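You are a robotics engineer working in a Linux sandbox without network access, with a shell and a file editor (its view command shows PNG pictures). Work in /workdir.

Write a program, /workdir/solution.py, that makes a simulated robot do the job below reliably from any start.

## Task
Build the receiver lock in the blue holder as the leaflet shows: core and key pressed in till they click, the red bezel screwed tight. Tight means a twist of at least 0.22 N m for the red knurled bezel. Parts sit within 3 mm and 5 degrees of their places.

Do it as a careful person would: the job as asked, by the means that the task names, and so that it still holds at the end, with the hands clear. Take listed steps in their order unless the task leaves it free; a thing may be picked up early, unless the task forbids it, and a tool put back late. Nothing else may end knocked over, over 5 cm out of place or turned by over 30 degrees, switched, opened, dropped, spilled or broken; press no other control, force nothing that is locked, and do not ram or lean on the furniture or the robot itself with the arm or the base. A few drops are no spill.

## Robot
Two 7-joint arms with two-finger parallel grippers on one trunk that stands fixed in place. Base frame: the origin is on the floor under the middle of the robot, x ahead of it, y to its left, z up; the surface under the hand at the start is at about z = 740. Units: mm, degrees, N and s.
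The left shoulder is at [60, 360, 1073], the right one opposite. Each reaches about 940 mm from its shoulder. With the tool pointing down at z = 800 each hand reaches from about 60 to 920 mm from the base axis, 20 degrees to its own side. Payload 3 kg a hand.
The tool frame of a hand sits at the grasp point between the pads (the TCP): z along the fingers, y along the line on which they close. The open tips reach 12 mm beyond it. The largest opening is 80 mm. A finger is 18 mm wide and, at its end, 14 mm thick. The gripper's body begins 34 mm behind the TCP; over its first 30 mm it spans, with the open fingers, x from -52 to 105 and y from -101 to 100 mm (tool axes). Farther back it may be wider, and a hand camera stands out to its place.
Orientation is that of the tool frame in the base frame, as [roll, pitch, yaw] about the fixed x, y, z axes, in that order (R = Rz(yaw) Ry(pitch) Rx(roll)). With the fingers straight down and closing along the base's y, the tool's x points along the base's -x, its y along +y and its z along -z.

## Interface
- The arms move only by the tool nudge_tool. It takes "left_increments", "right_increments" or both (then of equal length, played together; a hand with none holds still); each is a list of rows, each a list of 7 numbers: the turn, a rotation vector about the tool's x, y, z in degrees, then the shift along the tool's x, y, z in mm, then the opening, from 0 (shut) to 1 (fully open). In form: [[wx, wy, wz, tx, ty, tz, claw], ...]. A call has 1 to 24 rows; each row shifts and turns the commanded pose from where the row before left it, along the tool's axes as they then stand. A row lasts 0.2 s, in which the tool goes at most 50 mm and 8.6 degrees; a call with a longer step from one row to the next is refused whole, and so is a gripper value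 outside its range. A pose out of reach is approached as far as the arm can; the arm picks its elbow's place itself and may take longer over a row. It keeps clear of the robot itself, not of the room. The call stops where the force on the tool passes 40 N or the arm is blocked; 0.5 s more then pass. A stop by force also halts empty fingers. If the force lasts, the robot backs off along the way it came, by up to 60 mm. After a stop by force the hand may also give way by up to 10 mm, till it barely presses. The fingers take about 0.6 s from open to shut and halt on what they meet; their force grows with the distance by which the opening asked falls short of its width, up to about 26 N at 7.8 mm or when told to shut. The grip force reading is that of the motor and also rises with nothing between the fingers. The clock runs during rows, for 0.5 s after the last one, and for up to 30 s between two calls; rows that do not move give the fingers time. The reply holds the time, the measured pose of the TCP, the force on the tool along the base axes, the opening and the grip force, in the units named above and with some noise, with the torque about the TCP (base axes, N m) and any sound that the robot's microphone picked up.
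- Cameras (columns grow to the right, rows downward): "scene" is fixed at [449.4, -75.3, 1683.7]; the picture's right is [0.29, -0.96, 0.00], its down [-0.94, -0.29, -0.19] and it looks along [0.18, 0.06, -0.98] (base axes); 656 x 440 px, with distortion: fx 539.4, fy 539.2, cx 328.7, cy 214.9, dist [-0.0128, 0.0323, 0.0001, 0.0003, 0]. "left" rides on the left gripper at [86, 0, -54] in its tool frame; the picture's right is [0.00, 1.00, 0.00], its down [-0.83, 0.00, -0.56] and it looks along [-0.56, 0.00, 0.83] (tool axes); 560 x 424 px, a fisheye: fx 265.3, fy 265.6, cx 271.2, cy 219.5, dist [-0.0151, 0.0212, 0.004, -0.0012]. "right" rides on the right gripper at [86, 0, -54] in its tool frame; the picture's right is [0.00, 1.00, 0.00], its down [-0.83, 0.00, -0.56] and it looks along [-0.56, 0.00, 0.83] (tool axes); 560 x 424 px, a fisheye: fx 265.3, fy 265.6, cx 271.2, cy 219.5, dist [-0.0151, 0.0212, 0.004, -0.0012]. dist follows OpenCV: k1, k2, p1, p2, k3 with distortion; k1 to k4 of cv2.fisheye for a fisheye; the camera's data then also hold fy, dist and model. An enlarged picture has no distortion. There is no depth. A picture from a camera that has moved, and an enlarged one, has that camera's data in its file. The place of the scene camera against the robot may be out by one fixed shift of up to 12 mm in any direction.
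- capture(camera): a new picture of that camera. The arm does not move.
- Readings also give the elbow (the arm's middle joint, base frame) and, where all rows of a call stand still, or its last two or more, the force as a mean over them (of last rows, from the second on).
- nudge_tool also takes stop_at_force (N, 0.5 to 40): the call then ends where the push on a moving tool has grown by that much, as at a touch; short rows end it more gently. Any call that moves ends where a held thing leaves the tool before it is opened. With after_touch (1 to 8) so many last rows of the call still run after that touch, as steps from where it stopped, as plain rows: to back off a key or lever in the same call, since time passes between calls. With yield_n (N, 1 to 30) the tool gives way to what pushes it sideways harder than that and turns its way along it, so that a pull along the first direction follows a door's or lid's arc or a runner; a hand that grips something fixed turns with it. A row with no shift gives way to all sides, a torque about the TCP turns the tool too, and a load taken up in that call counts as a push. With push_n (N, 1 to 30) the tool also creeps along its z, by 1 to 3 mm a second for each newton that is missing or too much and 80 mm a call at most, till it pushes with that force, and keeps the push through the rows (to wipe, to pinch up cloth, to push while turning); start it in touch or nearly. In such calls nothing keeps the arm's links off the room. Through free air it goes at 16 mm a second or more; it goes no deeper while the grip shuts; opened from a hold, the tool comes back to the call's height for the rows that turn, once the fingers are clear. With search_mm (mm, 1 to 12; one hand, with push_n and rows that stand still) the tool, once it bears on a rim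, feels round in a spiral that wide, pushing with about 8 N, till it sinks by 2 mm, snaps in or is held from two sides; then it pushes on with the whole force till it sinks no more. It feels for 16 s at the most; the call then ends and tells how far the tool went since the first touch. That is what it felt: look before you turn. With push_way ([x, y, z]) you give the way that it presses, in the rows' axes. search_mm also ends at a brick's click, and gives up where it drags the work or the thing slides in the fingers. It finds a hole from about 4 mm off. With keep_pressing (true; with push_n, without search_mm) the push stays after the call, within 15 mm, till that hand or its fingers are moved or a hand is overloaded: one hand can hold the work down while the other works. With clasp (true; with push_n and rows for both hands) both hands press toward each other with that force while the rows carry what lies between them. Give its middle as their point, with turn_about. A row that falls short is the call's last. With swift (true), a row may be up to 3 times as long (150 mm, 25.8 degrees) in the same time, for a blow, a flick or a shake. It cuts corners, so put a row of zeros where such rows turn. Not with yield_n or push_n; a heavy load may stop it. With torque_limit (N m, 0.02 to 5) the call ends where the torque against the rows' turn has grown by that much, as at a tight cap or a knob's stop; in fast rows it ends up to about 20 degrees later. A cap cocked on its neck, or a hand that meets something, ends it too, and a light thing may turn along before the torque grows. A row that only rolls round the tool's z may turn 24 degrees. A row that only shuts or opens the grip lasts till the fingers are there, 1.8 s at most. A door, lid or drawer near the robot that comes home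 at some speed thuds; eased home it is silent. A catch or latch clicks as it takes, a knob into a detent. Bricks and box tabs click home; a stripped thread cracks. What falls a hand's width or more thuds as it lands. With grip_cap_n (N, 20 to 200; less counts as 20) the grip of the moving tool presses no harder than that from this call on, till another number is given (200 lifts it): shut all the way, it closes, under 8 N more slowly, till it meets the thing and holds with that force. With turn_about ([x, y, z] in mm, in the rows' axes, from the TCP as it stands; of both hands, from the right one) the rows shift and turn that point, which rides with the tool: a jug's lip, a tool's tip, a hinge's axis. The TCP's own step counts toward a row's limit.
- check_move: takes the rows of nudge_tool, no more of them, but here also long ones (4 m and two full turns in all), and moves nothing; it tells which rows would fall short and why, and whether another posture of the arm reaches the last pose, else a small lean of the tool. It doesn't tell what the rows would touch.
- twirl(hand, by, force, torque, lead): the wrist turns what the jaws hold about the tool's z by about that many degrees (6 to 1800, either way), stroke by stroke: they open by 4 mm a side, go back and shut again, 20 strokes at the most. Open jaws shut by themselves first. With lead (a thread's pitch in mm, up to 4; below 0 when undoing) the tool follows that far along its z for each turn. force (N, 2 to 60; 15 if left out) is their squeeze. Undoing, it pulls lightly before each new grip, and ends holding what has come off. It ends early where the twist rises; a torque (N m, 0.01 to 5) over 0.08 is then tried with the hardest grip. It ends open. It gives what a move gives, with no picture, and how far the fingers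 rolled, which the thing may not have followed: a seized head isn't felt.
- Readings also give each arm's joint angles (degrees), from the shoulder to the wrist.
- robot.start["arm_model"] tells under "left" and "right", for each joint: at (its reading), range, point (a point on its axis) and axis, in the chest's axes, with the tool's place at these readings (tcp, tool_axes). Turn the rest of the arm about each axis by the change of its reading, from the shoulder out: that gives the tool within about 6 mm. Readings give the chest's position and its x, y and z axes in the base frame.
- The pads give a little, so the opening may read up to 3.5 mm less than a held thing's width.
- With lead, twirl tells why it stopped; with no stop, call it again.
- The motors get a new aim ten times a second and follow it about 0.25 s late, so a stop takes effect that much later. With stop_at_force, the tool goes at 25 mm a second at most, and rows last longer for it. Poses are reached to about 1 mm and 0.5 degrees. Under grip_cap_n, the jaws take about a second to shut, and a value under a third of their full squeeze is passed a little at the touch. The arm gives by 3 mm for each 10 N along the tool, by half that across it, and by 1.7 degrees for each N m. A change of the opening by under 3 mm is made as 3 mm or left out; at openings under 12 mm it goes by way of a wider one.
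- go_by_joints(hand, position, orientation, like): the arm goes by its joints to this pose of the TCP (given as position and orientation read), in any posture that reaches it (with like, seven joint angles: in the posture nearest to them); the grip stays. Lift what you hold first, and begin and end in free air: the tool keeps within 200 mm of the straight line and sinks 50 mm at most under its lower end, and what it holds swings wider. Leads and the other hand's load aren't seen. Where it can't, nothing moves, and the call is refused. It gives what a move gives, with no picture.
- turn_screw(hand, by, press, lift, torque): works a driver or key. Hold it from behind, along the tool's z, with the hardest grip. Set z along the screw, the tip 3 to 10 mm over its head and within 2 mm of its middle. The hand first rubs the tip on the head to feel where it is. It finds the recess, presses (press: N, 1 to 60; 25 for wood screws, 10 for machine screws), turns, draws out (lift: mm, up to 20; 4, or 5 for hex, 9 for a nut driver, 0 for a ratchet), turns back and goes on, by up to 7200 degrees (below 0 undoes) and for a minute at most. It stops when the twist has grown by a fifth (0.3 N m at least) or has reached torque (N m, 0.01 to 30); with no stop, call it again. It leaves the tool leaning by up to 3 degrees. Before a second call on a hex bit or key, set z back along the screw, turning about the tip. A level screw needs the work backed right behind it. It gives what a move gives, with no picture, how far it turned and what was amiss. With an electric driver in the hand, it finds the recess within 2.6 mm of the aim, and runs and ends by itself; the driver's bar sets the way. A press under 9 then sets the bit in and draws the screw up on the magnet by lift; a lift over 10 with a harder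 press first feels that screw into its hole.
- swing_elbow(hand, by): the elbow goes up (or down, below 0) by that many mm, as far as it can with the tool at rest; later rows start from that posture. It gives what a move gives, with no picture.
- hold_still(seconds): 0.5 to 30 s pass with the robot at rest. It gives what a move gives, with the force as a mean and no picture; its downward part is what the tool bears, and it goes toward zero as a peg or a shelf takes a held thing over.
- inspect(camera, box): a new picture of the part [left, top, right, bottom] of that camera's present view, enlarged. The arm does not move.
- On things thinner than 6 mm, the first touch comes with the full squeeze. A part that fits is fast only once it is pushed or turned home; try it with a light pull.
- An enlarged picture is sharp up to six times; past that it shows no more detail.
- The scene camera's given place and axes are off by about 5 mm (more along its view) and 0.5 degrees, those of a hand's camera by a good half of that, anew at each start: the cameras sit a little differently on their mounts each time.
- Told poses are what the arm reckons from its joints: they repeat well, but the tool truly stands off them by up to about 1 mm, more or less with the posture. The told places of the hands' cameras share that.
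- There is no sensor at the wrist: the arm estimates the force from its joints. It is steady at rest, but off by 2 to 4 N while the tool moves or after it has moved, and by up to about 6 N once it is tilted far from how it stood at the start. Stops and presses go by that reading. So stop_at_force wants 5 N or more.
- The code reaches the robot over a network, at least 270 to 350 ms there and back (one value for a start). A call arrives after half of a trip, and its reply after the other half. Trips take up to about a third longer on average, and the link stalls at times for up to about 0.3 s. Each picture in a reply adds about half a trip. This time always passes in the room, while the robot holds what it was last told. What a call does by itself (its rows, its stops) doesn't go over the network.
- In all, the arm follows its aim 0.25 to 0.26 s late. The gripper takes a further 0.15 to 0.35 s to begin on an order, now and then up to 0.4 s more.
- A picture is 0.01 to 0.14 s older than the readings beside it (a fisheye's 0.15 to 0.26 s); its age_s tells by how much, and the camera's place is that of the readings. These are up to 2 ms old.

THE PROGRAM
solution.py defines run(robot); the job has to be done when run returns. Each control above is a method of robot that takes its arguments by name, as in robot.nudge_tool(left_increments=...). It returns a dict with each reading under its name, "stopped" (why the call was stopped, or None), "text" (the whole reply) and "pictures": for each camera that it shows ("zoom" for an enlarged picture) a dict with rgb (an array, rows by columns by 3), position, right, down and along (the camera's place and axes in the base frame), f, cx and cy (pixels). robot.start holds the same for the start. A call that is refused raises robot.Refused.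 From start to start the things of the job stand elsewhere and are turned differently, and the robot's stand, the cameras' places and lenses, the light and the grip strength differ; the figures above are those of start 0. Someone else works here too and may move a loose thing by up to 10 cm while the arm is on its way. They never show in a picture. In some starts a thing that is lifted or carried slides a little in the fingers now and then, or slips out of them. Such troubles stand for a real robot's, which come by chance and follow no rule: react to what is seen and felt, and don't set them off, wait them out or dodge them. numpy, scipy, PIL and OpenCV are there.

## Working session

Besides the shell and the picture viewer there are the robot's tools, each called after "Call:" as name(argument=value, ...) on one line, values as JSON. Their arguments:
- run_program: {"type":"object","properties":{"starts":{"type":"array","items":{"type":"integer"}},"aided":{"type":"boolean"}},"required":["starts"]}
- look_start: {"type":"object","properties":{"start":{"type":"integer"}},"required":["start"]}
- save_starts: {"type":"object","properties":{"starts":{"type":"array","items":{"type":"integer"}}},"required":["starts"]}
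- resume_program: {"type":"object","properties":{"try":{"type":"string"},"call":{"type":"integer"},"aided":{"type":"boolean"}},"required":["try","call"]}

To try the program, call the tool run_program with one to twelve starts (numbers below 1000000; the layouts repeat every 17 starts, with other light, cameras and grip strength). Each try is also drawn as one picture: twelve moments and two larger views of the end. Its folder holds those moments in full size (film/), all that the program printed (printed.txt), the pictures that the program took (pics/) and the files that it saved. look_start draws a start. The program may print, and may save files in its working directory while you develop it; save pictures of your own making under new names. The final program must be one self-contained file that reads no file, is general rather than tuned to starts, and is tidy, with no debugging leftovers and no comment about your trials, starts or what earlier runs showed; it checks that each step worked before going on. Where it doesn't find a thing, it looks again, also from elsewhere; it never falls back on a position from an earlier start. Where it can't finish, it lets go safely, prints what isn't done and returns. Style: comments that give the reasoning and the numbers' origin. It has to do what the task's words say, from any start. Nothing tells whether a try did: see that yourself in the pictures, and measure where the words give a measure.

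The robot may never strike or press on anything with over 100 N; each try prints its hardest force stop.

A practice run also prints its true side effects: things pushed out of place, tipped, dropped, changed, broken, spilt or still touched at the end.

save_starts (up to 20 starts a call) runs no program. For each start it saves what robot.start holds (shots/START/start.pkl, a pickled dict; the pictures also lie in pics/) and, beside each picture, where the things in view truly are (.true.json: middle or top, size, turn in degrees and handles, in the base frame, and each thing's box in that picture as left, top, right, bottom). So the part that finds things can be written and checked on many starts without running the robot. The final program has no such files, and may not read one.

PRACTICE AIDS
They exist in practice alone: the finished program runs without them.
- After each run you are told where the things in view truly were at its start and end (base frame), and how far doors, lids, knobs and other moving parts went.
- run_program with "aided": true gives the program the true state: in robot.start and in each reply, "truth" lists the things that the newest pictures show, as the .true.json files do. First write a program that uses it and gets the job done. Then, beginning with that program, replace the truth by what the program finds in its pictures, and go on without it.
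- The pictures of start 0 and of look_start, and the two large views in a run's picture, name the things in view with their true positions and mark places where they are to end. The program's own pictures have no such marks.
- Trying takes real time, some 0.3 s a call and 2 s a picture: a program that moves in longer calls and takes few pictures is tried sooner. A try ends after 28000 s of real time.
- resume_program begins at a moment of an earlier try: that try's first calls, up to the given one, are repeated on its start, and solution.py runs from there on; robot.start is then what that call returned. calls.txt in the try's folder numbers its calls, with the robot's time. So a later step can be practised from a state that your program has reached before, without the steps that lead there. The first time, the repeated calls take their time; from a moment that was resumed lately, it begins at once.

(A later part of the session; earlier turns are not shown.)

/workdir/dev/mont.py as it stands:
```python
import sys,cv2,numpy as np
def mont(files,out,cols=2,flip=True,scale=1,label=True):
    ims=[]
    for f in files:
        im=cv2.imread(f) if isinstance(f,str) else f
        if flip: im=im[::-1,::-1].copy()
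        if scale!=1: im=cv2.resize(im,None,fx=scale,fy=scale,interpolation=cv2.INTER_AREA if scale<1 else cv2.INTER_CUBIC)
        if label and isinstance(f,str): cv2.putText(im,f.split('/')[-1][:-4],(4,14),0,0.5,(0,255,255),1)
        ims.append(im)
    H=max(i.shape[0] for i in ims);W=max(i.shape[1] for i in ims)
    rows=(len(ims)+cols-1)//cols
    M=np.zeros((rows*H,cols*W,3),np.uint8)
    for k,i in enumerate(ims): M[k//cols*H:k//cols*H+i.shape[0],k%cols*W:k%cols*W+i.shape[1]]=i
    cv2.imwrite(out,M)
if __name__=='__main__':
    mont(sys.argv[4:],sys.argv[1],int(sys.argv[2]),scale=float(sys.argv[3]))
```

View /tmp/m.png

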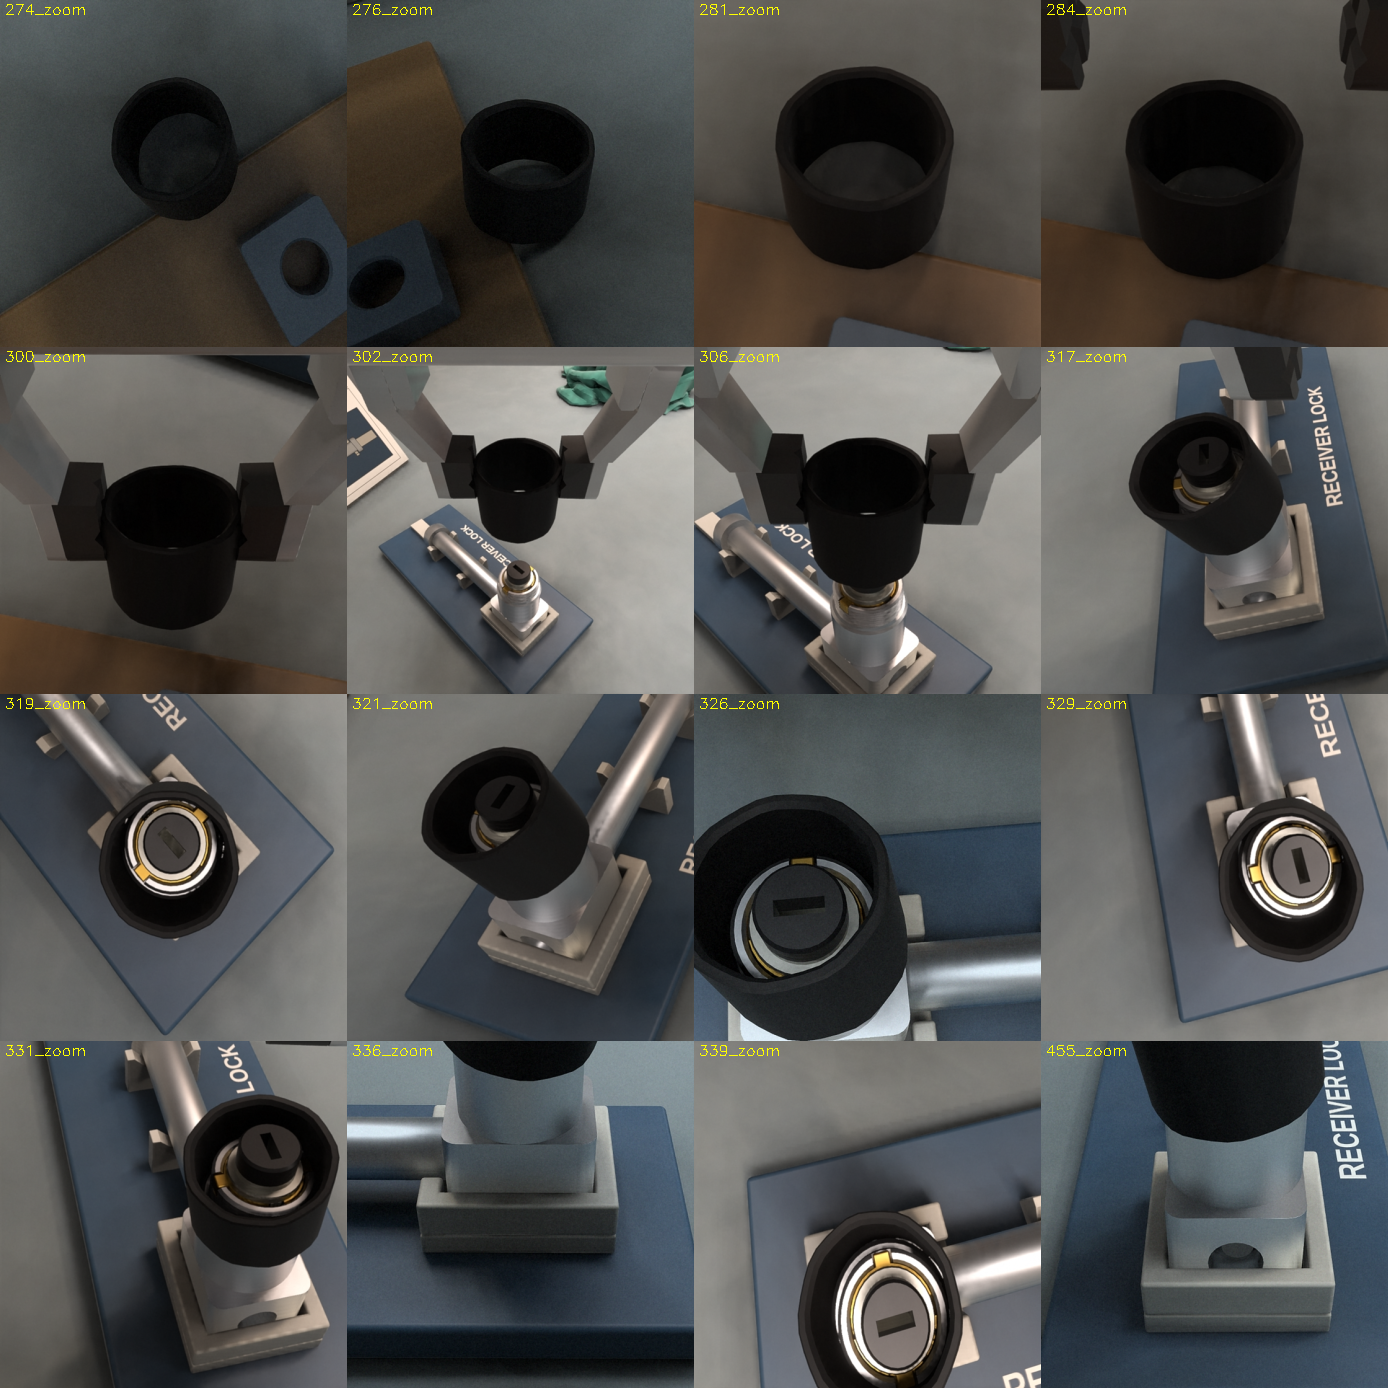

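```bash
cd /workdir; sed -n '385,531p' runs/040_start106/calls.txt | awk '{printf "%s:%d:%s ", $1,$2,substr($4,1,1)} END{print ""}'; ls runs/040_start106/pics | grep png | tail -110 | sed 's/_zoom.png//' | tr '\n' ' '; echo; sed -n 1,110p dev/p3_vision.py
```

```text
385:954:i 386:954:i 387:955:i 388:955:i 389:959:g 390:962:g 391:962:c 392:963:i 393:963:i 394:964:i 395:964:i 396:988:g 397:992:g 398:992:i 399:997:g 400:998:n 401:999:i 402:1005:g 403:1005:c 404:1006:i 405:1006:i 406:1007:i 407:1007:i 408:1011:g 409:1014:g 410:1015:c 411:1015:i 412:1016:i 413:1016:i 414:1017:i 415:1037:n 416:1037:i 417:1040:g 418:1041:i 419:1048:n 420:1048:i 421:1050:n 422:1051:i 423:1071:n 424:1071:i 425:1073:n 426:1073:i 427:1098:n 428:1101:g 429:1101:c 430:1102:i 431:1102:i 432:1103:i 433:1103:i 434:1107:g 435:1110:g 436:1110:c 437:1111:i 438:1111:i 439:1112:i 440:1112:i 441:1130:g 442:1133:n 443:1134:c 444:1134:i 445:1135:i 446:1135:i 447:1136:i 448:1139:n 449:1143:n 450:1143:c 451:1144:i 452:1144:i 453:1145:i 454:1145:i 455:1179:n 456:1183:g 457:1183:c 458:1183:i 459:1184:i 460:1184:i 461:1185:i 462:1189:g 463:1192:g 464:1193:c 465:1193:i 466:1194:i 467:1194:i 468:1195:i 469:1228:n 470:1229:i 471:1232:g 472:1234:n 473:1234:i 474:1241:n 475:1241:i 476:1243:n 477:1244:i 478:1263:n 479:1263:i 480:1265:n 481:1266:i 482:1287:n 483:1287:i 484:1289:n 485:1290:i 486:1312:n 487:1313:n 488:1317:g 489:1317:c 490:1318:i 491:1318:i 492:1319:i 493:1319:i 494:1323:g 495:1326:g 496:1327:c 497:1327:i 498:1328:i 499:1328:i 500:1329:i 501:1341:g 502:1343:n 503:1344:c 504:1344:i 505:1345:i 506:1345:i 507:1346:i 508:1348:n 509:1352:n 510:1353:c 511:1353:i 512:1354:i 513:1354:i 514:1355:i 515:1387:n 516:1391:g 517:1391:c 518:1392:i 519:1392:i 520:1393:i 521:1393:i 522:1397:g 523:1401:g 524:1402:c 525:1402:i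 526:1403:i 527:1403:i 528:1404:i 529:1437:g 
403 406_left.png 407 408 409 410 413 415 417 419 421 423 426 428 431_right.png 432 433 434 435 438_left.png 439 440 441 442 446 449 451_right.png 452 453 454 455 458_left.png 459 460 461 462 464 467 469 471 473 475 479_right.png 480 481 482 483 486_left.png 487 488 489 490 493_right.png 494 495 496 497 500_left.png 501 502 503 504 508_right.png 509 510 511 512 515_left.png 516 517 518 519 521 524 527 529 531 533 535 537 542_right.png 543 544 545 546 549_left.png 550 551 552 553 556_right.png 557 558 559 560 563_left.png 564 565 566 567 571_right.png 572 573 574 575 578_left.png 579 580 581 582 
# ----------------------------------------------------------------------------
# Pictures, and fitting a shape's edges to them
# ----------------------------------------------------------------------------


def camera_pose(picture):
    axes = frame(picture["right"], picture["down"], picture["along"], picture["position"])
    axes[:3, :3] = Rotation.from_matrix(axes[:3, :3]).as_matrix()
    return axes


def pixels(lens, local):
    """Where points, given in the camera's axes, appear in its picture."""
    x, y, z = np.moveaxis(np.asarray(local, float), -1, 0)
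    if lens.get("model") == "fisheye":
        r = np.hypot(x, y) + 1e-9
        angle = np.arctan2(r, z)
        scale = angle * np.polyval([*lens["dist"][::-1], 1], angle ** 2) / r
    else:
        scale = 1 / np.maximum(z, 1e-3)
    return np.stack([lens["cx"] + lens["f"] * x * scale,
                     lens["cy"] + lens.get("fy", lens["f"]) * y * scale], axis=-1)


def sample(image, places, outside=0):
    places = np.clip(places, -1e4, 1e4).astype(np.float32)
    return cv2.remap(image, places[..., 0], places[..., 1], cv2.INTER_LINEAR,
                     borderValue=(outside,) * 3)


def gradient_tensor(image, blur, valid=...):
    """Products of the colour gradient (xx, xy, yy), in units of what counts as an edge."""
    smooth = cv2.GaussianBlur(image.astype(np.float32), (0, 0), blur)
    gx, gy = (cv2.Sobel(smooth, cv2.CV_32F, k, 1 - k, scale=0.125) for k in (1, 0))
    tensor = np.stack([(a * b).mean(axis=2) for a, b in ((gx, gx), (gx, gy), (gy, gy))], axis=2)
    grain = math.sqrt(np.median((tensor[..., 0] + tensor[..., 2])[valid]))
    # A step of 4 % of the brightness counts, so that dark things get their due.
    level = 1.5 * grain + 0.04 * (smooth.mean(axis=2, keepdims=True) + 15) / (2.5 * blur)
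    return tensor / level ** 2


def edge_strength(tensor, normals):
    """0 to 1 for an edge across the normal; edges over 30 degrees askew count nothing."""
    nx, ny = normals[..., 0], normals[..., 1]
    across = tensor[..., 0] * nx * nx + 2 * tensor[..., 1] * nx * ny + tensor[..., 2] * ny * ny
    return np.maximum(4 * across - 3 * (tensor[..., 0] + tensor[..., 2]), 0)


class View:
    """A picture, the pose of its camera, and the (shape, pose) pairs that may hide things."""

    def __init__(self, picture, pose, screens=()):
        self.lens, self.rgb, self.pose, self.screens = picture, picture["rgb"], pose, list(screens)
        self.tensors = {}

    @property
    def eye(self):
        return self.pose[:3, 3]

    def project(self, points):
        return pixels(self.lens, apply(inverse(self.pose), points))

    def shows(self, points, screens=()):
        height, width = self.rgb.shape[:2]
        u, v = self.project(points).T
        shown = (u > 3) & (v > 3) & (u < width - 4) & (v < height - 4)
        shown[shown] = ~hidden([*self.screens, *screens], points[shown], self.eye)
        return shown

    def edges_of(self, shape, pose, screens=()):
        """The shape's edge points and directions, in its own frame, that this picture shows."""
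        points, directions = shape.edges_from(apply(inverse(pose), self.eye))
        shown = self.shows(apply(pose, points), screens)
        return points[shown], directions[shown]

    def match(self, points, directions, reach):
        """For each edge point: the way across it, how far off (mm) an edge lies, how clearly."""
        sight = points - self.eye
        ways = np.cross(directions, unit(sight))
        seen_length = np.linalg.norm(ways, axis=1)
        ways = unit(ways)
        places = self.project(points)
        tangents = unit(self.project(points + directions) - places)
        normals = tangents[:, ::-1] * [1, -1]
        gain = ((self.project(points + ways) - places) * normals).sum(axis=1)  # pixels a mm
        stride = 2 ** max(0, math.ceil(math.log2(reach * np.median(np.abs(gain)) / 9)))
        if stride not in self.tensors:
            self.tensors[stride] = gradient_tensor(self.rgb, 0.4 + 0.7 * stride)
        offsets = stride * np.arange(-12.0, 13.0)
        tensor = sample(self.tensors[stride], places[:, None] + offsets[:, None] * normals[:, None])
        power = np.sqrt(edge_strength(tensor, normals[:, None]))
        left, middle, right = power[:, :-2], power[:, 1:-1], power[:, 2:]
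        peaks = (middle > left) & (middle >= right)
        fraction = 0.5 * (right - left) / np.where(peaks, 2 * middle - left - right, 1e9)
        gaps = (offsets[1:-1] + stride * fraction) / np.where(gain, gain, 1e-9)[:, None]
        merit = peaks * middle ** 2 / (middle ** 2 + 1) * np.exp(-(gaps / reach) ** 2)
        best = np.arange(len(points)), merit.argmax(axis=1)
        return ways, gaps[best], merit[best], seen_length


class Fit:
    """A pose with its evidence: the share of the edges found, and their length in mm."""

    def __init__(self, pose, share=0.0, length=0.0, weight=None, slips=(0 * Z,)):
        self.pose, self.share, self.length = pose, share, length
        self.weight, self.slips = weight, slips

    @property
    def score(self):
        # Clutter alone matches about a third of any edges; only what is above that counts.
```

```bash
cd /workdir; grep -v -E "^\s*(log|shot|dump)\(" dev/p5_arm.py
```

```text
# ----------------------------------------------------------------------------
# The arms
# ----------------------------------------------------------------------------

FULL_OPENING = 80.0


class Trouble(Exception):
    """A step didn't go as planned; whoever catches this looks again and tries anew."""


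class Moved(Trouble):
    """The thing of this name isn't where it was."""


class Kinematics:
    """An arm's joints, for many poses at a time."""

    def __init__(self, start, side):
        model = start["arm_model"][side]
        chest = frame(*start["chest axes"], start["chest position"])
        self.zero = np.array(model["at"])
        self.points = apply(chest, model["point"])
        self.axes = unit(np.array(model["axis"]) @ chest[:3, :3].T)
        self.tool = chest @ frame(*model["tool_axes"], model["tcp"])
        self.low, self.high = np.array(model["range"]).T + [[5], [-5]]
        self.low[3] = 36  # the arm is straight at 27 degrees, where it can't be steered

    def chain(self, joints):
        """Tool poses, and each joint's point and axis."""
        joints = np.atleast_2d(joints)
        link = np.tile(np.eye(4), (len(joints), 1, 1))
        points, axes = [], []
        for point, axis, angle in zip(self.points, self.axes, np.radians(joints - self.zero).T):
            points.append(link[:, :3, :3] @ point + link[:, :3, 3])
            axes.append(link[:, :3, :3] @ axis)
            link[:, :3, :3] = Rotation.from_rotvec(axes[-1] * angle[:, None]).as_matrix() \
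                @ link[:, :3, :3]
            link[:, :3, 3] = points[-1] - link[:, :3, :3] @ point
        return link @ self.tool, np.stack(points, axis=1), np.stack(axes, axis=1)

    def cramp(self, joints):
        """How far each joint is into the last 25 degrees of its range, signed, as a fraction."""
        return (np.maximum(joints - self.high + 25, 0) - np.maximum(self.low + 25 - joints, 0)) / 25

    def solve(self, poses):
        """Joint angles with the elbow up, and their strain, which is infinite out of reach."""
        poses = np.reshape(poses, (-1, 4, 4))
        joints = np.tile([0.0, 20, 0, 110, 0, 50, 0], (len(poses), 1))
        roll_middle = (self.low[6] + self.high[6]) / 2
        for k in range(45):
            tool, points, axes = self.chain(joints)
            askew = poses[:, :3, :3] @ tool[:, :3, :3].transpose(0, 2, 1)
            error = np.hstack([(poses[:, :3, 3] - tool[:, :3, 3]) / 300,
                               Rotation.from_matrix(askew).as_rotvec()])
            levers = (tool[:, None, :3, 3] - points) / 300
            jacobian = np.concatenate([np.cross(axes, levers), axes], axis=2)
            ease = -0.25 * self.cramp(joints) * (10 < k < 38)
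            ease[:, 2] -= 0.15 * np.radians(joints[:, 2]) * (k < 38)
            rest = error - (ease[:, None] @ jacobian)[:, 0]
            damped = jacobian.transpose(0, 2, 1) @ jacobian + 0.002 * np.eye(6)
            step = np.degrees(ease + (jacobian @ np.linalg.solve(damped, rest[..., None]))[..., 0])
            joints += step * np.minimum(1, 25 / (np.abs(step).max(axis=1, keepdims=True) + 1e-9))
            if k < 15:  # the wrist's roll may still go round the other way
                joints[:, 6] = roll_middle + wrap(joints[:, 6] - roll_middle)
                joints[:, :6] = np.clip(joints[:, :6], self.low[:6], self.high[:6])
            else:
                joints = np.clip(joints, self.low, self.high)
        strain = (self.cramp(joints) ** 2).sum(axis=1) + (joints[:, 2] / 90) ** 2
        return joints, np.where(np.abs(error).max(axis=1) < 0.003, strain, np.inf)

    def balls(self, joints):
        """Balls of 65 mm radius that cover wrist, forearm and elbow."""
        _, points, axes = self.chain(joints)
        elbow, wrist = points[:, 3], points[:, 5]
        return np.stack([wrist + 60 * axes[:, 5], wrist - 60 * axes[:, 5],
                         *[wrist + s * (elbow - wrist) for s in (0, 0.25, 0.5, 0.75, 1)]], axis=1)


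def room(poses, opening, things, load=None, limit=20.0):
    """The least clearance of fingers, load and hand at each pose; the hand wants 4 mm more."""
    tips = [apply(pose, FINGER.skin) for pose in finger_poses(np.eye(4), opening)]
    if load:
        tips.append(apply(load[1], load[0].skin[::4]))
    return np.minimum(clearance(poses, np.vstack(tips), things, limit),
                      clearance(poses, HAND.skin, things, limit + 4) - 4)


class Arm:
    """One arm with its gripper and camera. world maps names to the (shape, pose) of things."""

    def __init__(self, robot, side, world, readings):
        self.robot, self.side, self.world, self.readings = robot, side, world, readings
        self.kinematics = Kinematics(robot.start, side)
        self.lens = robot.start["pictures"][side]
        self.mount = MOUNT
        self.claw = min(1.0, self.opening / FULL_OPENING)
        self.other = None
        self.held = None  # the shape and pose, in the tool frame, of what the fingers hold
        self.whim = 0 * X  # after a trouble: a dislike for some attitudes, so that others are tried
        self.clicks = 0  # how many were heard during this arm's calls

    # -- readings

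    @property
    def pose(self):
        pose = shift(*self.readings[self.side + "_position"])
        pose[:3, :3] = Rotation.from_euler("xyz", self.readings[self.side + "_orientation"],
                                           degrees=True).as_matrix()
        return pose

    @property
    def opening(self):
        return self.readings[self.side + "_opening"]

    @property
    def joints(self):
        return np.array(self.readings[self.side + "_joint angles"])

    @property
    def force(self):
        return np.array(self.readings[self.side + "_wrist_force"])

    @property
    def squeeze(self):
        return self.readings[self.side + "_grip_force"]

    @property
    def is_gripping(self):
        """Empty fingers read up to 0.3 N, or else they are shut."""
        return self.opening > 2.5 and self.squeeze > 0.5

    def call(self, control, **arguments):
        try:
            reply = getattr(self.robot, control)(**arguments)
        except self.robot.Refused as refusal:
            raise Trouble(f"{control} was refused: {refusal}") from None
        self.readings.update(reply)
        self.clicks += any(sound in str(reply.get("heard")) for sound in ("snap", "click"))
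        if reply.get("heard") or reply["stopped"]: log("call", control, self.side, reply["time_s"], reply.get("heard"), str(reply["stopped"])[:110])
        return reply

    # -- room to move

    def outline(self):
        """The hand and its load as things in another's way."""
        load = [(self.held[0], self.pose @ self.held[1])] if self.held else []
        return hand_outline(self.pose, self.opening) + load

    def things(self):
        """All that this hand must keep clear of."""
        return [*self.world.values(), *self.other.outline()]

    def room(self, poses, limit=20.0):
        return room(poses, self.opening, self.things(), self.held, limit)

    def strain(self, poses):
        """Joint angles and their strain; that is infinite, too, where the links would touch."""
        joints, strain = self.kinematics.solve(poses)
        balls = self.kinematics.balls(joints)
        gap = balls[..., 2].min(axis=1) - TABLE_Z
        if "leaflet" in self.world:
            shape, pose = self.world["leaflet"]
            gaps = shape.distance(apply(inverse(pose), balls.reshape(-1, 3)))
            gap = np.minimum(gap, gaps.reshape(len(joints), -1).min(axis=1))
        strain += np.linalg.norm(self.whim) + np.reshape(poses, (-1, 4, 4))[:, :3, 0] @ self.whim
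        return joints, np.where(gap > 80, strain, np.inf)

    # -- moving

    def rows_along(self, poses, stride=48.0):
        """Rows of nudge_tool from here through the poses, none over the limits of a row."""
        rows, here = [], self.pose
        for pose in poses:
            step = inverse(here) @ pose
            spin = turn_of(step)
            count = math.ceil(max(np.linalg.norm(step[:3, 3]) / stride,
                                  np.linalg.norm(spin) / 8.3, 1e-9))
            for k in range(count):
                way = turn(spin, k / count)[:3, :3].T @ step[:3, 3]
                rows.append([*(spin / count), *(way / count), self.claw])
            here = pose
        return rows

    def still(self, count=1):
        return [[0.0] * 6 + [self.claw]] * count

    def nudge(self, rows, **options):
        """Play the rows; the reply is that of the last call, or of the one that was stopped."""
        for k in range(0, len(rows), 24):
            part = [[float(v) for v in row] for row in rows[k:k + 24]]
            reply = self.call("nudge_tool", **{self.side + "_increments": part}, **options)
            if reply["stopped"]:
                break
        return reply

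    def miss(self, goal):
        return distance_between(self.pose, goal)

    def move(self, *poses, within=2.5, stride=48.0):
        """Go straight through the poses.

        The joints stick by half a mm, so a close tolerance takes a few corrections. The still
        row at the end lets the arm come to rest before its pose is read.
        """
        goal = poses[-1]
        if all(self.miss(pose) < within for pose in poses):
            return
        for _ in range(4):
            stopped = self.nudge(self.rows_along(poses, stride) + self.still())["stopped"]
            if stopped:
                raise Trouble(stopped)
            if self.miss(goal) < within or self.miss(goal) > 15:
                break
            poses = [goal]
        if self.miss(goal) > max(within, 2.5):
            raise Trouble(f"the {self.side} hand fell {self.miss(goal):.0f} mm short")

    def is_clear(self, route, margin):
        """Whether the straight ways through these poses keep the margin, where the ends allow."""
        dense = np.array([shift(*(s * (q[:3, 3] - p[:3, 3]))) @ p
                          @ turn(turn_of(inverse(p) @ q), s) for p, q in zip(route, route[1:])
                          for s in stations(distance_between(p, q), 10)])
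        ends = np.array([route[0], route[-1]])
        away = np.array([[distance_between(end, pose) for pose in dense] for end in ends])
        wanted = (self.room(ends)[:, None] + 0.15 * away - 1).min(axis=0)
        return (self.room(dense) >= np.minimum(wanted, margin)).all()

    def exits(self, pose):
        """Clear ways from the pose into freer air: (length, corner, end, joints at the end).

        They lead back along the fingers and then up, toward the robot or to the arm's own side.
        """
        aside = 150 * Y if self.side == "left" else -150 * Y
        steps = [0 * Z, 50 * Z, 100 * Z, 170 * Z, 250 * Z, 150 * Z - 120 * X, aside, aside + 99 * Z]
        ways = [(back + np.linalg.norm(step), corner, shift(*step) @ corner)
                for back in (0, 70, 150) for corner in [pose @ shift(z=-back)] for step in steps]
        joints, strain = self.strain([end for _, _, end in ways])
        return [(*way, posture) for way, posture, cost in zip(ways, joints, strain)
                if not way[0] or cost < np.inf and self.is_clear([pose, *way[1:]], 12)]

    def travel(self, goal):
        """Go to a pose in free air, by the shortest way that is clear.

        Far moves go by the joints, to the posture that was planned; in a long series of rows
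        the shoulder would wind itself up to its stop. As that way is less well known, it has
        to be wider.
        """
        start = self.pose
        joints, strain = self.strain(goal)
        if strain[0] == np.inf or self.room(goal)[0] < 0:
            raise Trouble(f"the {self.side} hand can't get to that pose")
        far = np.abs(joints[0] - self.joints).max() > 50
        if not far and self.is_clear([start, goal], 12):
            return self.move(goal)
        outs, ins = ([way for way in self.exits(pose) if self.room(way[2], 36)[0] > 12 + 23 * far]
                     for pose in (start, goal))
        for (_, a, b, _), (_, d, c, posture) in sorted(product(outs, ins),
                                                       key=lambda pair: pair[0][0] + pair[1][0]):
            if not far:
                if self.is_clear([b, c], 12):
                    return self.move(a, b, c, d, goal)
                continue
            fractions = np.linspace(0, 1, 30)[:, None]
            arc = self.kinematics.chain(self.joints + fractions * (posture - self.joints))[0]
            arc[:, :3, 3] += (1 - fractions) * (b - start)[:3, 3]
            if self.room(arc, 36).min() > 35:
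                self.move(a, b)
                self.swing(c, posture)
                return self.move(d, goal)
        raise Trouble(f"no clear way for the {self.side} hand")

    def swing(self, goal, posture, halvings=2):
        attitude = Rotation.from_matrix(goal[:3, :3]).as_euler("xyz", degrees=True)
        try:
            reply = self.call("go_by_joints", hand=self.side, position=goal[:3, 3].tolist(),
                              orientation=attitude.tolist(), like=posture.tolist())
        except Trouble:  # a way is refused if it bulges too far; its halves bulge less
            if not halvings:
                raise
            halfway = (self.joints + posture) / 2
            self.swing(self.kinematics.chain(halfway)[0][0], halfway, halvings - 1)
            return self.swing(goal, posture, halvings - 1)
        if reply["stopped"]:
            raise Trouble(reply["stopped"])

    def park(self):
        """Wait high at the robot's side, clear of the work and of the other arm."""
        spot = shift(440, 500 if self.side == "left" else -500, 1030) @ DOWN
        if self.miss(spot) > 10:
            self.travel(spot)

    def set_opening(self, opening):
        self.claw = float(np.clip(opening / FULL_OPENING, 0, 1))
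        return self.nudge(self.still(2))

    def feel(self, goal, force, stride=2.0):
        """Go slowly to the goal, but stop at a touch; returns whether there was one.

        A stop comes 0.25 s late; at a stride of 2 mm a row, that adds 2.5 mm and 8 N.
        """
        stopped = self.nudge(self.rows_along([goal], stride) + self.still(),
                             stop_at_force=force)["stopped"]
        if stopped and "left the tool" in stopped:
            raise Trouble(stopped)
        return bool(stopped)

    def feel_along(self, way, force, stride=2.0):
        """The same by a vector, with no aim sideways that would work against a bore's walls."""
        return self.feel(shift(*way) @ self.pose, force, stride)

    def sneak(self, goal, back, *distances):
        """Near the goal in legs that end so far back from it, each aimed anew.

        A joint that changes its way sticks at first, so one long leg would stray by up to 2 mm.
        """
        for distance in distances:
            leg = shift(*(distance * back)) @ goal
            if self.feel(leg, 10, stride=3) and self.feel(leg, 8, stride=1):
                raise Trouble(f"the {self.side} hand met something")

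    def relax(self):
        """Take back a push; the arm gives by 3 mm for each 10 N."""
        self.feel_along(0.25 * max(0, self.force[2] - 3) * Z, 30)

    def withdraw(self, distance):
        self.move(self.pose @ shift(z=-distance), stride=25)

    def let_go(self):
        self.held = None
        self.set_opening(self.opening + 9)
        self.withdraw(45)

    # -- looking

    def view_of(self, picture):
        # The picture tells the attitude more finely; the position is to agree with the tool's.
        tool = camera_pose(picture) @ inverse(MOUNT)
        tool[:3, 3] = self.pose[:3, 3]
        screens = [(PALM, tool), *hand_outline(tool, self.opening)[1:], *self.other.outline()[:3]]
        view = View(picture, tool @ self.mount, screens)
        view.tool = tool
        return view

    def capture(self):
        return self.view_of(self.call("capture", camera=self.side)["pictures"][self.side])

    def photograph(self, point, radius):
        """An enlarged picture of what lies within the radius of the point."""
        local = apply(inverse(self.pose @ self.mount), point)
        u, v = pixels(self.lens, local)
        half = self.lens["f"] * math.atan2(radius, np.linalg.norm(local))
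        height, width = self.lens["rgb"].shape[:2]
        box = np.clip([u - half, v - half, u + half, v + half], 0, [width, height] * 2)
        return self.view_of(self.call("inspect", camera=self.side,
                                      box=[int(b) for b in box])["pictures"]["zoom"])

    def viewpoints(self, point, distance, sight=-Z, span=12):
        """Reachable, clear tool poses that show the point about along the sight, best first.

        All within the span, in degrees, around the point is to be in the picture.
        """
        poses, costs = [], []
        for yaw in range(-180, 180, 30):
            for lean in (-12, 0, 15, 30):
                attitude = turn(Z, yaw) @ DOWN @ turn(Y, -lean)
                # Between these angles from the tool's z, neither fingers nor frame get in the way.
                wanted = attitude[:3, :3].T @ unit(sight)
                down = np.clip(math.degrees(math.atan2(-wanted[0], wanted[2])), span - 8, 47 - span)
                aside = np.clip(math.degrees(math.asin(wanted[1])), span - 34, 34 - span)
                line = (attitude @ turn(Y, -down) @ turn(X, -aside))[:3, 2]
                eye = point - distance * line
                poses.append(shift(*eye) @ attitude @ shift(*-MOUNT[:3, 3]))
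                costs.append((angle_between(line, sight) / 12) ** 2 + (lean / 40) ** 2)
        poses = np.array(poses)
        joints, strain = self.strain(poses)
        costs = costs + strain + np.abs(joints - self.joints).max(axis=1) / 90
        costs[self.room(poses) < 12] = np.inf
        return [poses[k] for k in np.argsort(costs) if costs[k] < np.inf]

    def face(self, point, distance, sight=-Z, **options):
        """Bring the camera to where it sees the point from about that far and along the sight."""
        trouble = Trouble(f"the {self.side} camera can't be brought there")
        for pose in self.viewpoints(point, distance, sight, **options)[:3]:
            try:
                return self.travel(pose)
            except Trouble as error:
                trouble = error
        raise trouble

    def calibrate(self):
        """Find where the camera truly sits (up to 10 mm off) by the look of the open fingers.

        That makes pictures right at the fingertips. The camera may be askew by 0.3 degrees as
        well, which is 0.2 mm at 40 mm from them, where the last look at anything is taken.
        The search is dense because there are false fits, with only one finger right, close by.
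        """
        self.set_opening(FULL_OPENING)
        view = self.photograph(self.pose[:3, 3], 58)
        view.screens, lines = [], pad_lines(self.opening)
        starts = [view.tool @ shift(*offset) for offset in product(range(-12, 13, 3), repeat=3)]
        fit = best_fit(lines, starts, [view], 2.5, finest=0.3, trust=(0.01, 5), slip=0.01)
        if fit.share < 0.5:
            self.park()
            raise Trouble(f"the {self.side} camera doesn't show its fingers clearly")
        self.mount = inverse(fit.pose) @ view.tool @ self.mount
```

```bash
cd /workdir/runs/040_start106/pics; python3 /workdir/dev/mont.py /tmp/m.png 4 0.62 413_zoom.png 415_zoom.png 417_zoom.png 419_zoom.png 421_zoom.png 423_zoom.png 426_zoom.png 428_zoom.png 446_zoom.png 449_zoom.png 464_zoom.png 467_zoom.png; sed -n 110,278p /workdir/dev/p3_vision.py
```

```text
        # Clutter alone matches about a third of any edges; only what is above that counts.
        # Fits that stay under that are ranked by their share, lest the least visible one win.
        return (self.share - 0.35) * (self.length if self.share > 0.35 else 100)


def fit_shape(shape, pose, views, reach=2.0, finest=0.25, trust=(20.0, 10.0), axes=np.eye(3),
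              slip=0.4, screens=()):
    """Move the pose till the shape's edges lie on the pictures' edges.

    The search narrows from reach to finest (mm). trust says how far the given pose may be
    out, in degrees and mm, each as one number or as one for each of the axes. Every view may
    slip by about so many mm, since the arm's true place is off by that, differently each time.
    """
    first, count = pose, len(views)
    spread = np.concatenate([np.radians(np.broadcast_to(trust[0], 3)),
                             np.broadcast_to(trust[1], 3)])
    to_axes = np.kron(np.eye(2), axes.T) / spread[:, None]
    slips = np.zeros((count, 3))
    rounds = max(1, math.ceil(math.log(reach / finest) / math.log(1.5)) + 1)
    for k, width in enumerate([*np.geomspace(reach, finest, rounds), finest, finest]):
        if k % 3 == 0:
            shown = [view.edges_of(shape, pose, screens) for view in views]
        middle = apply(pose, shape.middle)
        blocks, gaps, merits, lengths = [], [], [], []
        for n, (view, (points, directions)) in enumerate(zip(views, shown)):
            if len(points) < 5:
                continue
            points = apply(pose, points)
            ways, gap, merit, length = view.match(points + slips[n], directions @ pose[:3, :3].T,
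                                                  width)
            rows = np.zeros((len(points), 6 + 3 * count))
            rows[:, :3], rows[:, 3:6] = np.cross(points - middle, ways), ways
            rows[:, 6 + 3 * n:9 + 3 * n] = ways
            blocks.append(rows), gaps.append(gap), merits.append(merit), lengths.append(length)
        if not blocks:
            return Fit(first)
        rows, gaps = np.vstack(blocks), np.concatenate(gaps)
        merits, lengths = np.concatenate(merits), np.concatenate(lengths)
        drift = np.concatenate([np.radians(turn_of(pose @ inverse(first))),
                                middle - apply(first, shape.middle)])
        prior = np.eye(6 + 3 * count) / slip ** 2
        prior[:6, :6] = to_axes.T @ to_axes
        pull = -prior @ np.concatenate([drift, slips.ravel()])
        step = np.zeros(len(prior))
        for _ in range(3):
            misfit = (gaps - rows @ step) / (0.5 * width)
            weights = merits * lengths / (1 + misfit ** 2) / width ** 2
            weight = rows.T @ (rows * weights[:, None])
            step = np.linalg.solve(weight + prior, rows.T @ (weights * gaps) + pull)
        pose = about(middle, twist(step[:6])) @ pose
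        slips += step[6:].reshape(count, 3)
    return Fit(pose, merits @ lengths / lengths.sum(), shape.spacing * lengths.sum(),
               weight[:6, :6], slips)


@cache
def template(shape, tilt, roll):
    """Edge points, their headings and the length that each stands for, on the search's grid.

    The shape is rolled about its z, tilted about x and seen down the z axis from 250 mm.
    Edges that lie side by side within a cell of the grid count once.
    """
    attitude = turn(X, tilt) @ turn(Z, roll) @ shift(*-shape.middle)
    points, directions = shape.edges_from(apply(inverse(attitude), 250 * Z))
    points, ahead = (apply(attitude, p) for p in (points, points + directions))
    points, ahead = (p[:, :2] / (1 - p[:, 2:] / 250) for p in (points, ahead))
    ways = ahead - points
    lengths, ways = shape.spacing * np.linalg.norm(ways, axis=1), unit(ways)
    size = shape.radius / 16
    near = np.exp(-0.5 * ((points[:, None] - points) ** 2).sum(axis=2) / size ** 2)
    crowding = (near * (ways @ ways.T) ** 4) @ lengths / (2.5 * size)
    lengths = np.cumsum(lengths / np.maximum(crowding, 1))
    kept = np.searchsorted(lengths, lengths[-1] * stations(120, 1))
    return points[kept], np.arctan2(ways[kept, 1], ways[kept, 0]), lengths[-1] / 120


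def guess_poses(shape, view, centre, spread, count=6, tilts=(0, 180)):
    """Rough poses, best first, for a shape whose middle shows within the spread of the centre.

    All attitudes whose axis leans by so many degrees (tilts) are tried, in steps of 10 to 15
    degrees, on a grid that is as coarse as these steps.
    """
    back = unit(view.eye - centre)
    side = unit(np.cross(back, [0.1, 1, 0.05]))
    plane = frame(side, np.cross(back, side), back, centre)
    cell = shape.radius / 16
    reach = math.ceil(spread / cell)
    half = reach + 19
    steps = (np.arange(3 * (2 * half + 1)) - 3 * half - 1) * cell / 3
    grid = np.stack([*np.meshgrid(steps, steps), np.zeros((len(steps),) * 2)], axis=-1)
    places = view.project(apply(plane, grid))
    coarseness = np.linalg.norm(places[0, 0] - places[-1, -1]) / len(steps)
    rgb = cv2.GaussianBlur(view.rgb, (0, 0), 0.3 * coarseness)
    tensor = gradient_tensor(cv2.remap(rgb, places.astype(np.float32), None, cv2.INTER_LINEAR,
                                       borderMode=cv2.BORDER_REPLICATE), 0.8)
    maps, busy = [], cv2.medianBlur(tensor[..., 0] + tensor[..., 2], 5)
    for a in np.arange(12) * np.pi / 12:
        power = edge_strength(tensor, np.array([-math.sin(a), math.cos(a)])).astype(np.float32)
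        # Shading on round metal is broad; only what stands out from its surroundings is an edge.
        power = cv2.dilate(power / (power + 1 + busy), np.ones((3, 3)))
        maps.append(cv2.GaussianBlur(power, (0, 0), 1.5)[1::3, 1::3])
    # One row for each heading and place of an edge point, one column for each shift of the shape.
    width = 2 * reach + 1
    table = np.lib.stride_tricks.sliding_window_view(np.array(maps), (width, width), axis=(1, 2))
    table = table.reshape(-1, width ** 2) - np.float32(0.25)
    spins = np.radians(np.arange(0, 360, 10))
    turns = np.array([plane @ turn(Z, math.degrees(spin)) for spin in spins])
    found = []
    for tilt in range(0, 181, 15):
        for roll in range(0, shape.period if 0 < tilt < 180 else 1, 15) or [0]:
            attitudes = turns @ turn(X, tilt) @ turn(Z, roll)
            lean = np.degrees(np.arccos(np.clip(attitudes[:, 2, 2], -1, 1)))
            kept = np.flatnonzero((lean > tilts[0] - 10) & (lean < tilts[1] + 10))
            if not len(kept):
                continue
            points, headings, length = template(shape, tilt, roll)
            spots = (points @ [1, 1j]) * np.exp(1j * spins[kept, None]) / cell
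            columns, rows = (np.clip(np.rint(v) + 19, 0, 38) for v in (spots.real, spots.imag))
            ways = np.rint((headings + spins[kept, None]) * 12 / np.pi) % 12
            index = ((ways * 39 + rows) * 39 + columns).astype(int).ravel()
            scores = csr_matrix((np.full(len(index), length, np.float32), index,
                                 len(points) * np.arange(len(kept) + 1)),
                                (len(kept), len(table))) @ table
            found += [(row.max(), row.argmax(), attitudes[k]) for k, row in zip(kept, scores)]
    poses = []
    for _, place, attitude in sorted(found, key=lambda entry: -entry[0])[:400]:
        row, column = np.array(divmod(place, width)) - reach
        pose = shift(*(cell * (column * plane[:3, 0] + row * plane[:3, 1]))) @ attitude \
            @ shift(*-shape.middle)
        if all(difference(shape, pose, other) > 0.35 * shape.radius for other in poses):
            poses.append(pose)
            if len(poses) == count:
                break
    return poses


def difference(shape, a, b):
    """About how far the shape's surface moves between two poses, its symmetry apart."""
    step = inverse(a) @ b
    lean = angle_between(step[:3, 2], Z)
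    roll = wrap(math.degrees(math.atan2(step[1, 0] - step[0, 1], step[0, 0] + step[1, 1])),
                shape.period) if shape.period else 0
    return np.linalg.norm(apply(step, shape.middle) - shape.middle) \
        + 0.7 * shape.radius * math.radians(math.hypot(lean, roll))


def around(pose, axes, step):
    """The pose and its eight neighbours in the plane of the first two axes, as starts for fits."""
    return [shift(*(axes[:3, :2] @ way)) @ pose for way in product((0, -step, step), repeat=2)]


def best_fit(shape, poses, views, reach=3.0, **options):
    """The best of the fits that start from these poses."""
    return max((fit_shape(shape, pose, views, reach, **options) for pose in poses),
               key=lambda fit: fit.score)


def best_roll(shape, fit, views, **options):
    """The fit, or a clearly better one at another roll about the shape's axis.

    The lugs of barrel and core are too small to draw a fit round from afar. Where they show,
    the right roll scores 10 to 40 more than others; where they don't, all are within 3.
    """
    if shape not in (BARREL, CORE):
        return fit
    rolled = best_fit(shape, [fit.pose @ turn(Z, roll) for roll in range(0, 180, 15)], views, 1.2,
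                      **options)
    if rolled.score > fit.score + 4: log("ROLLED", rolled.score, fit.score, turn_of(inverse(fit.pose) @ rolled.pose))
    return rolled if rolled.score > fit.score + 4 else fit
```

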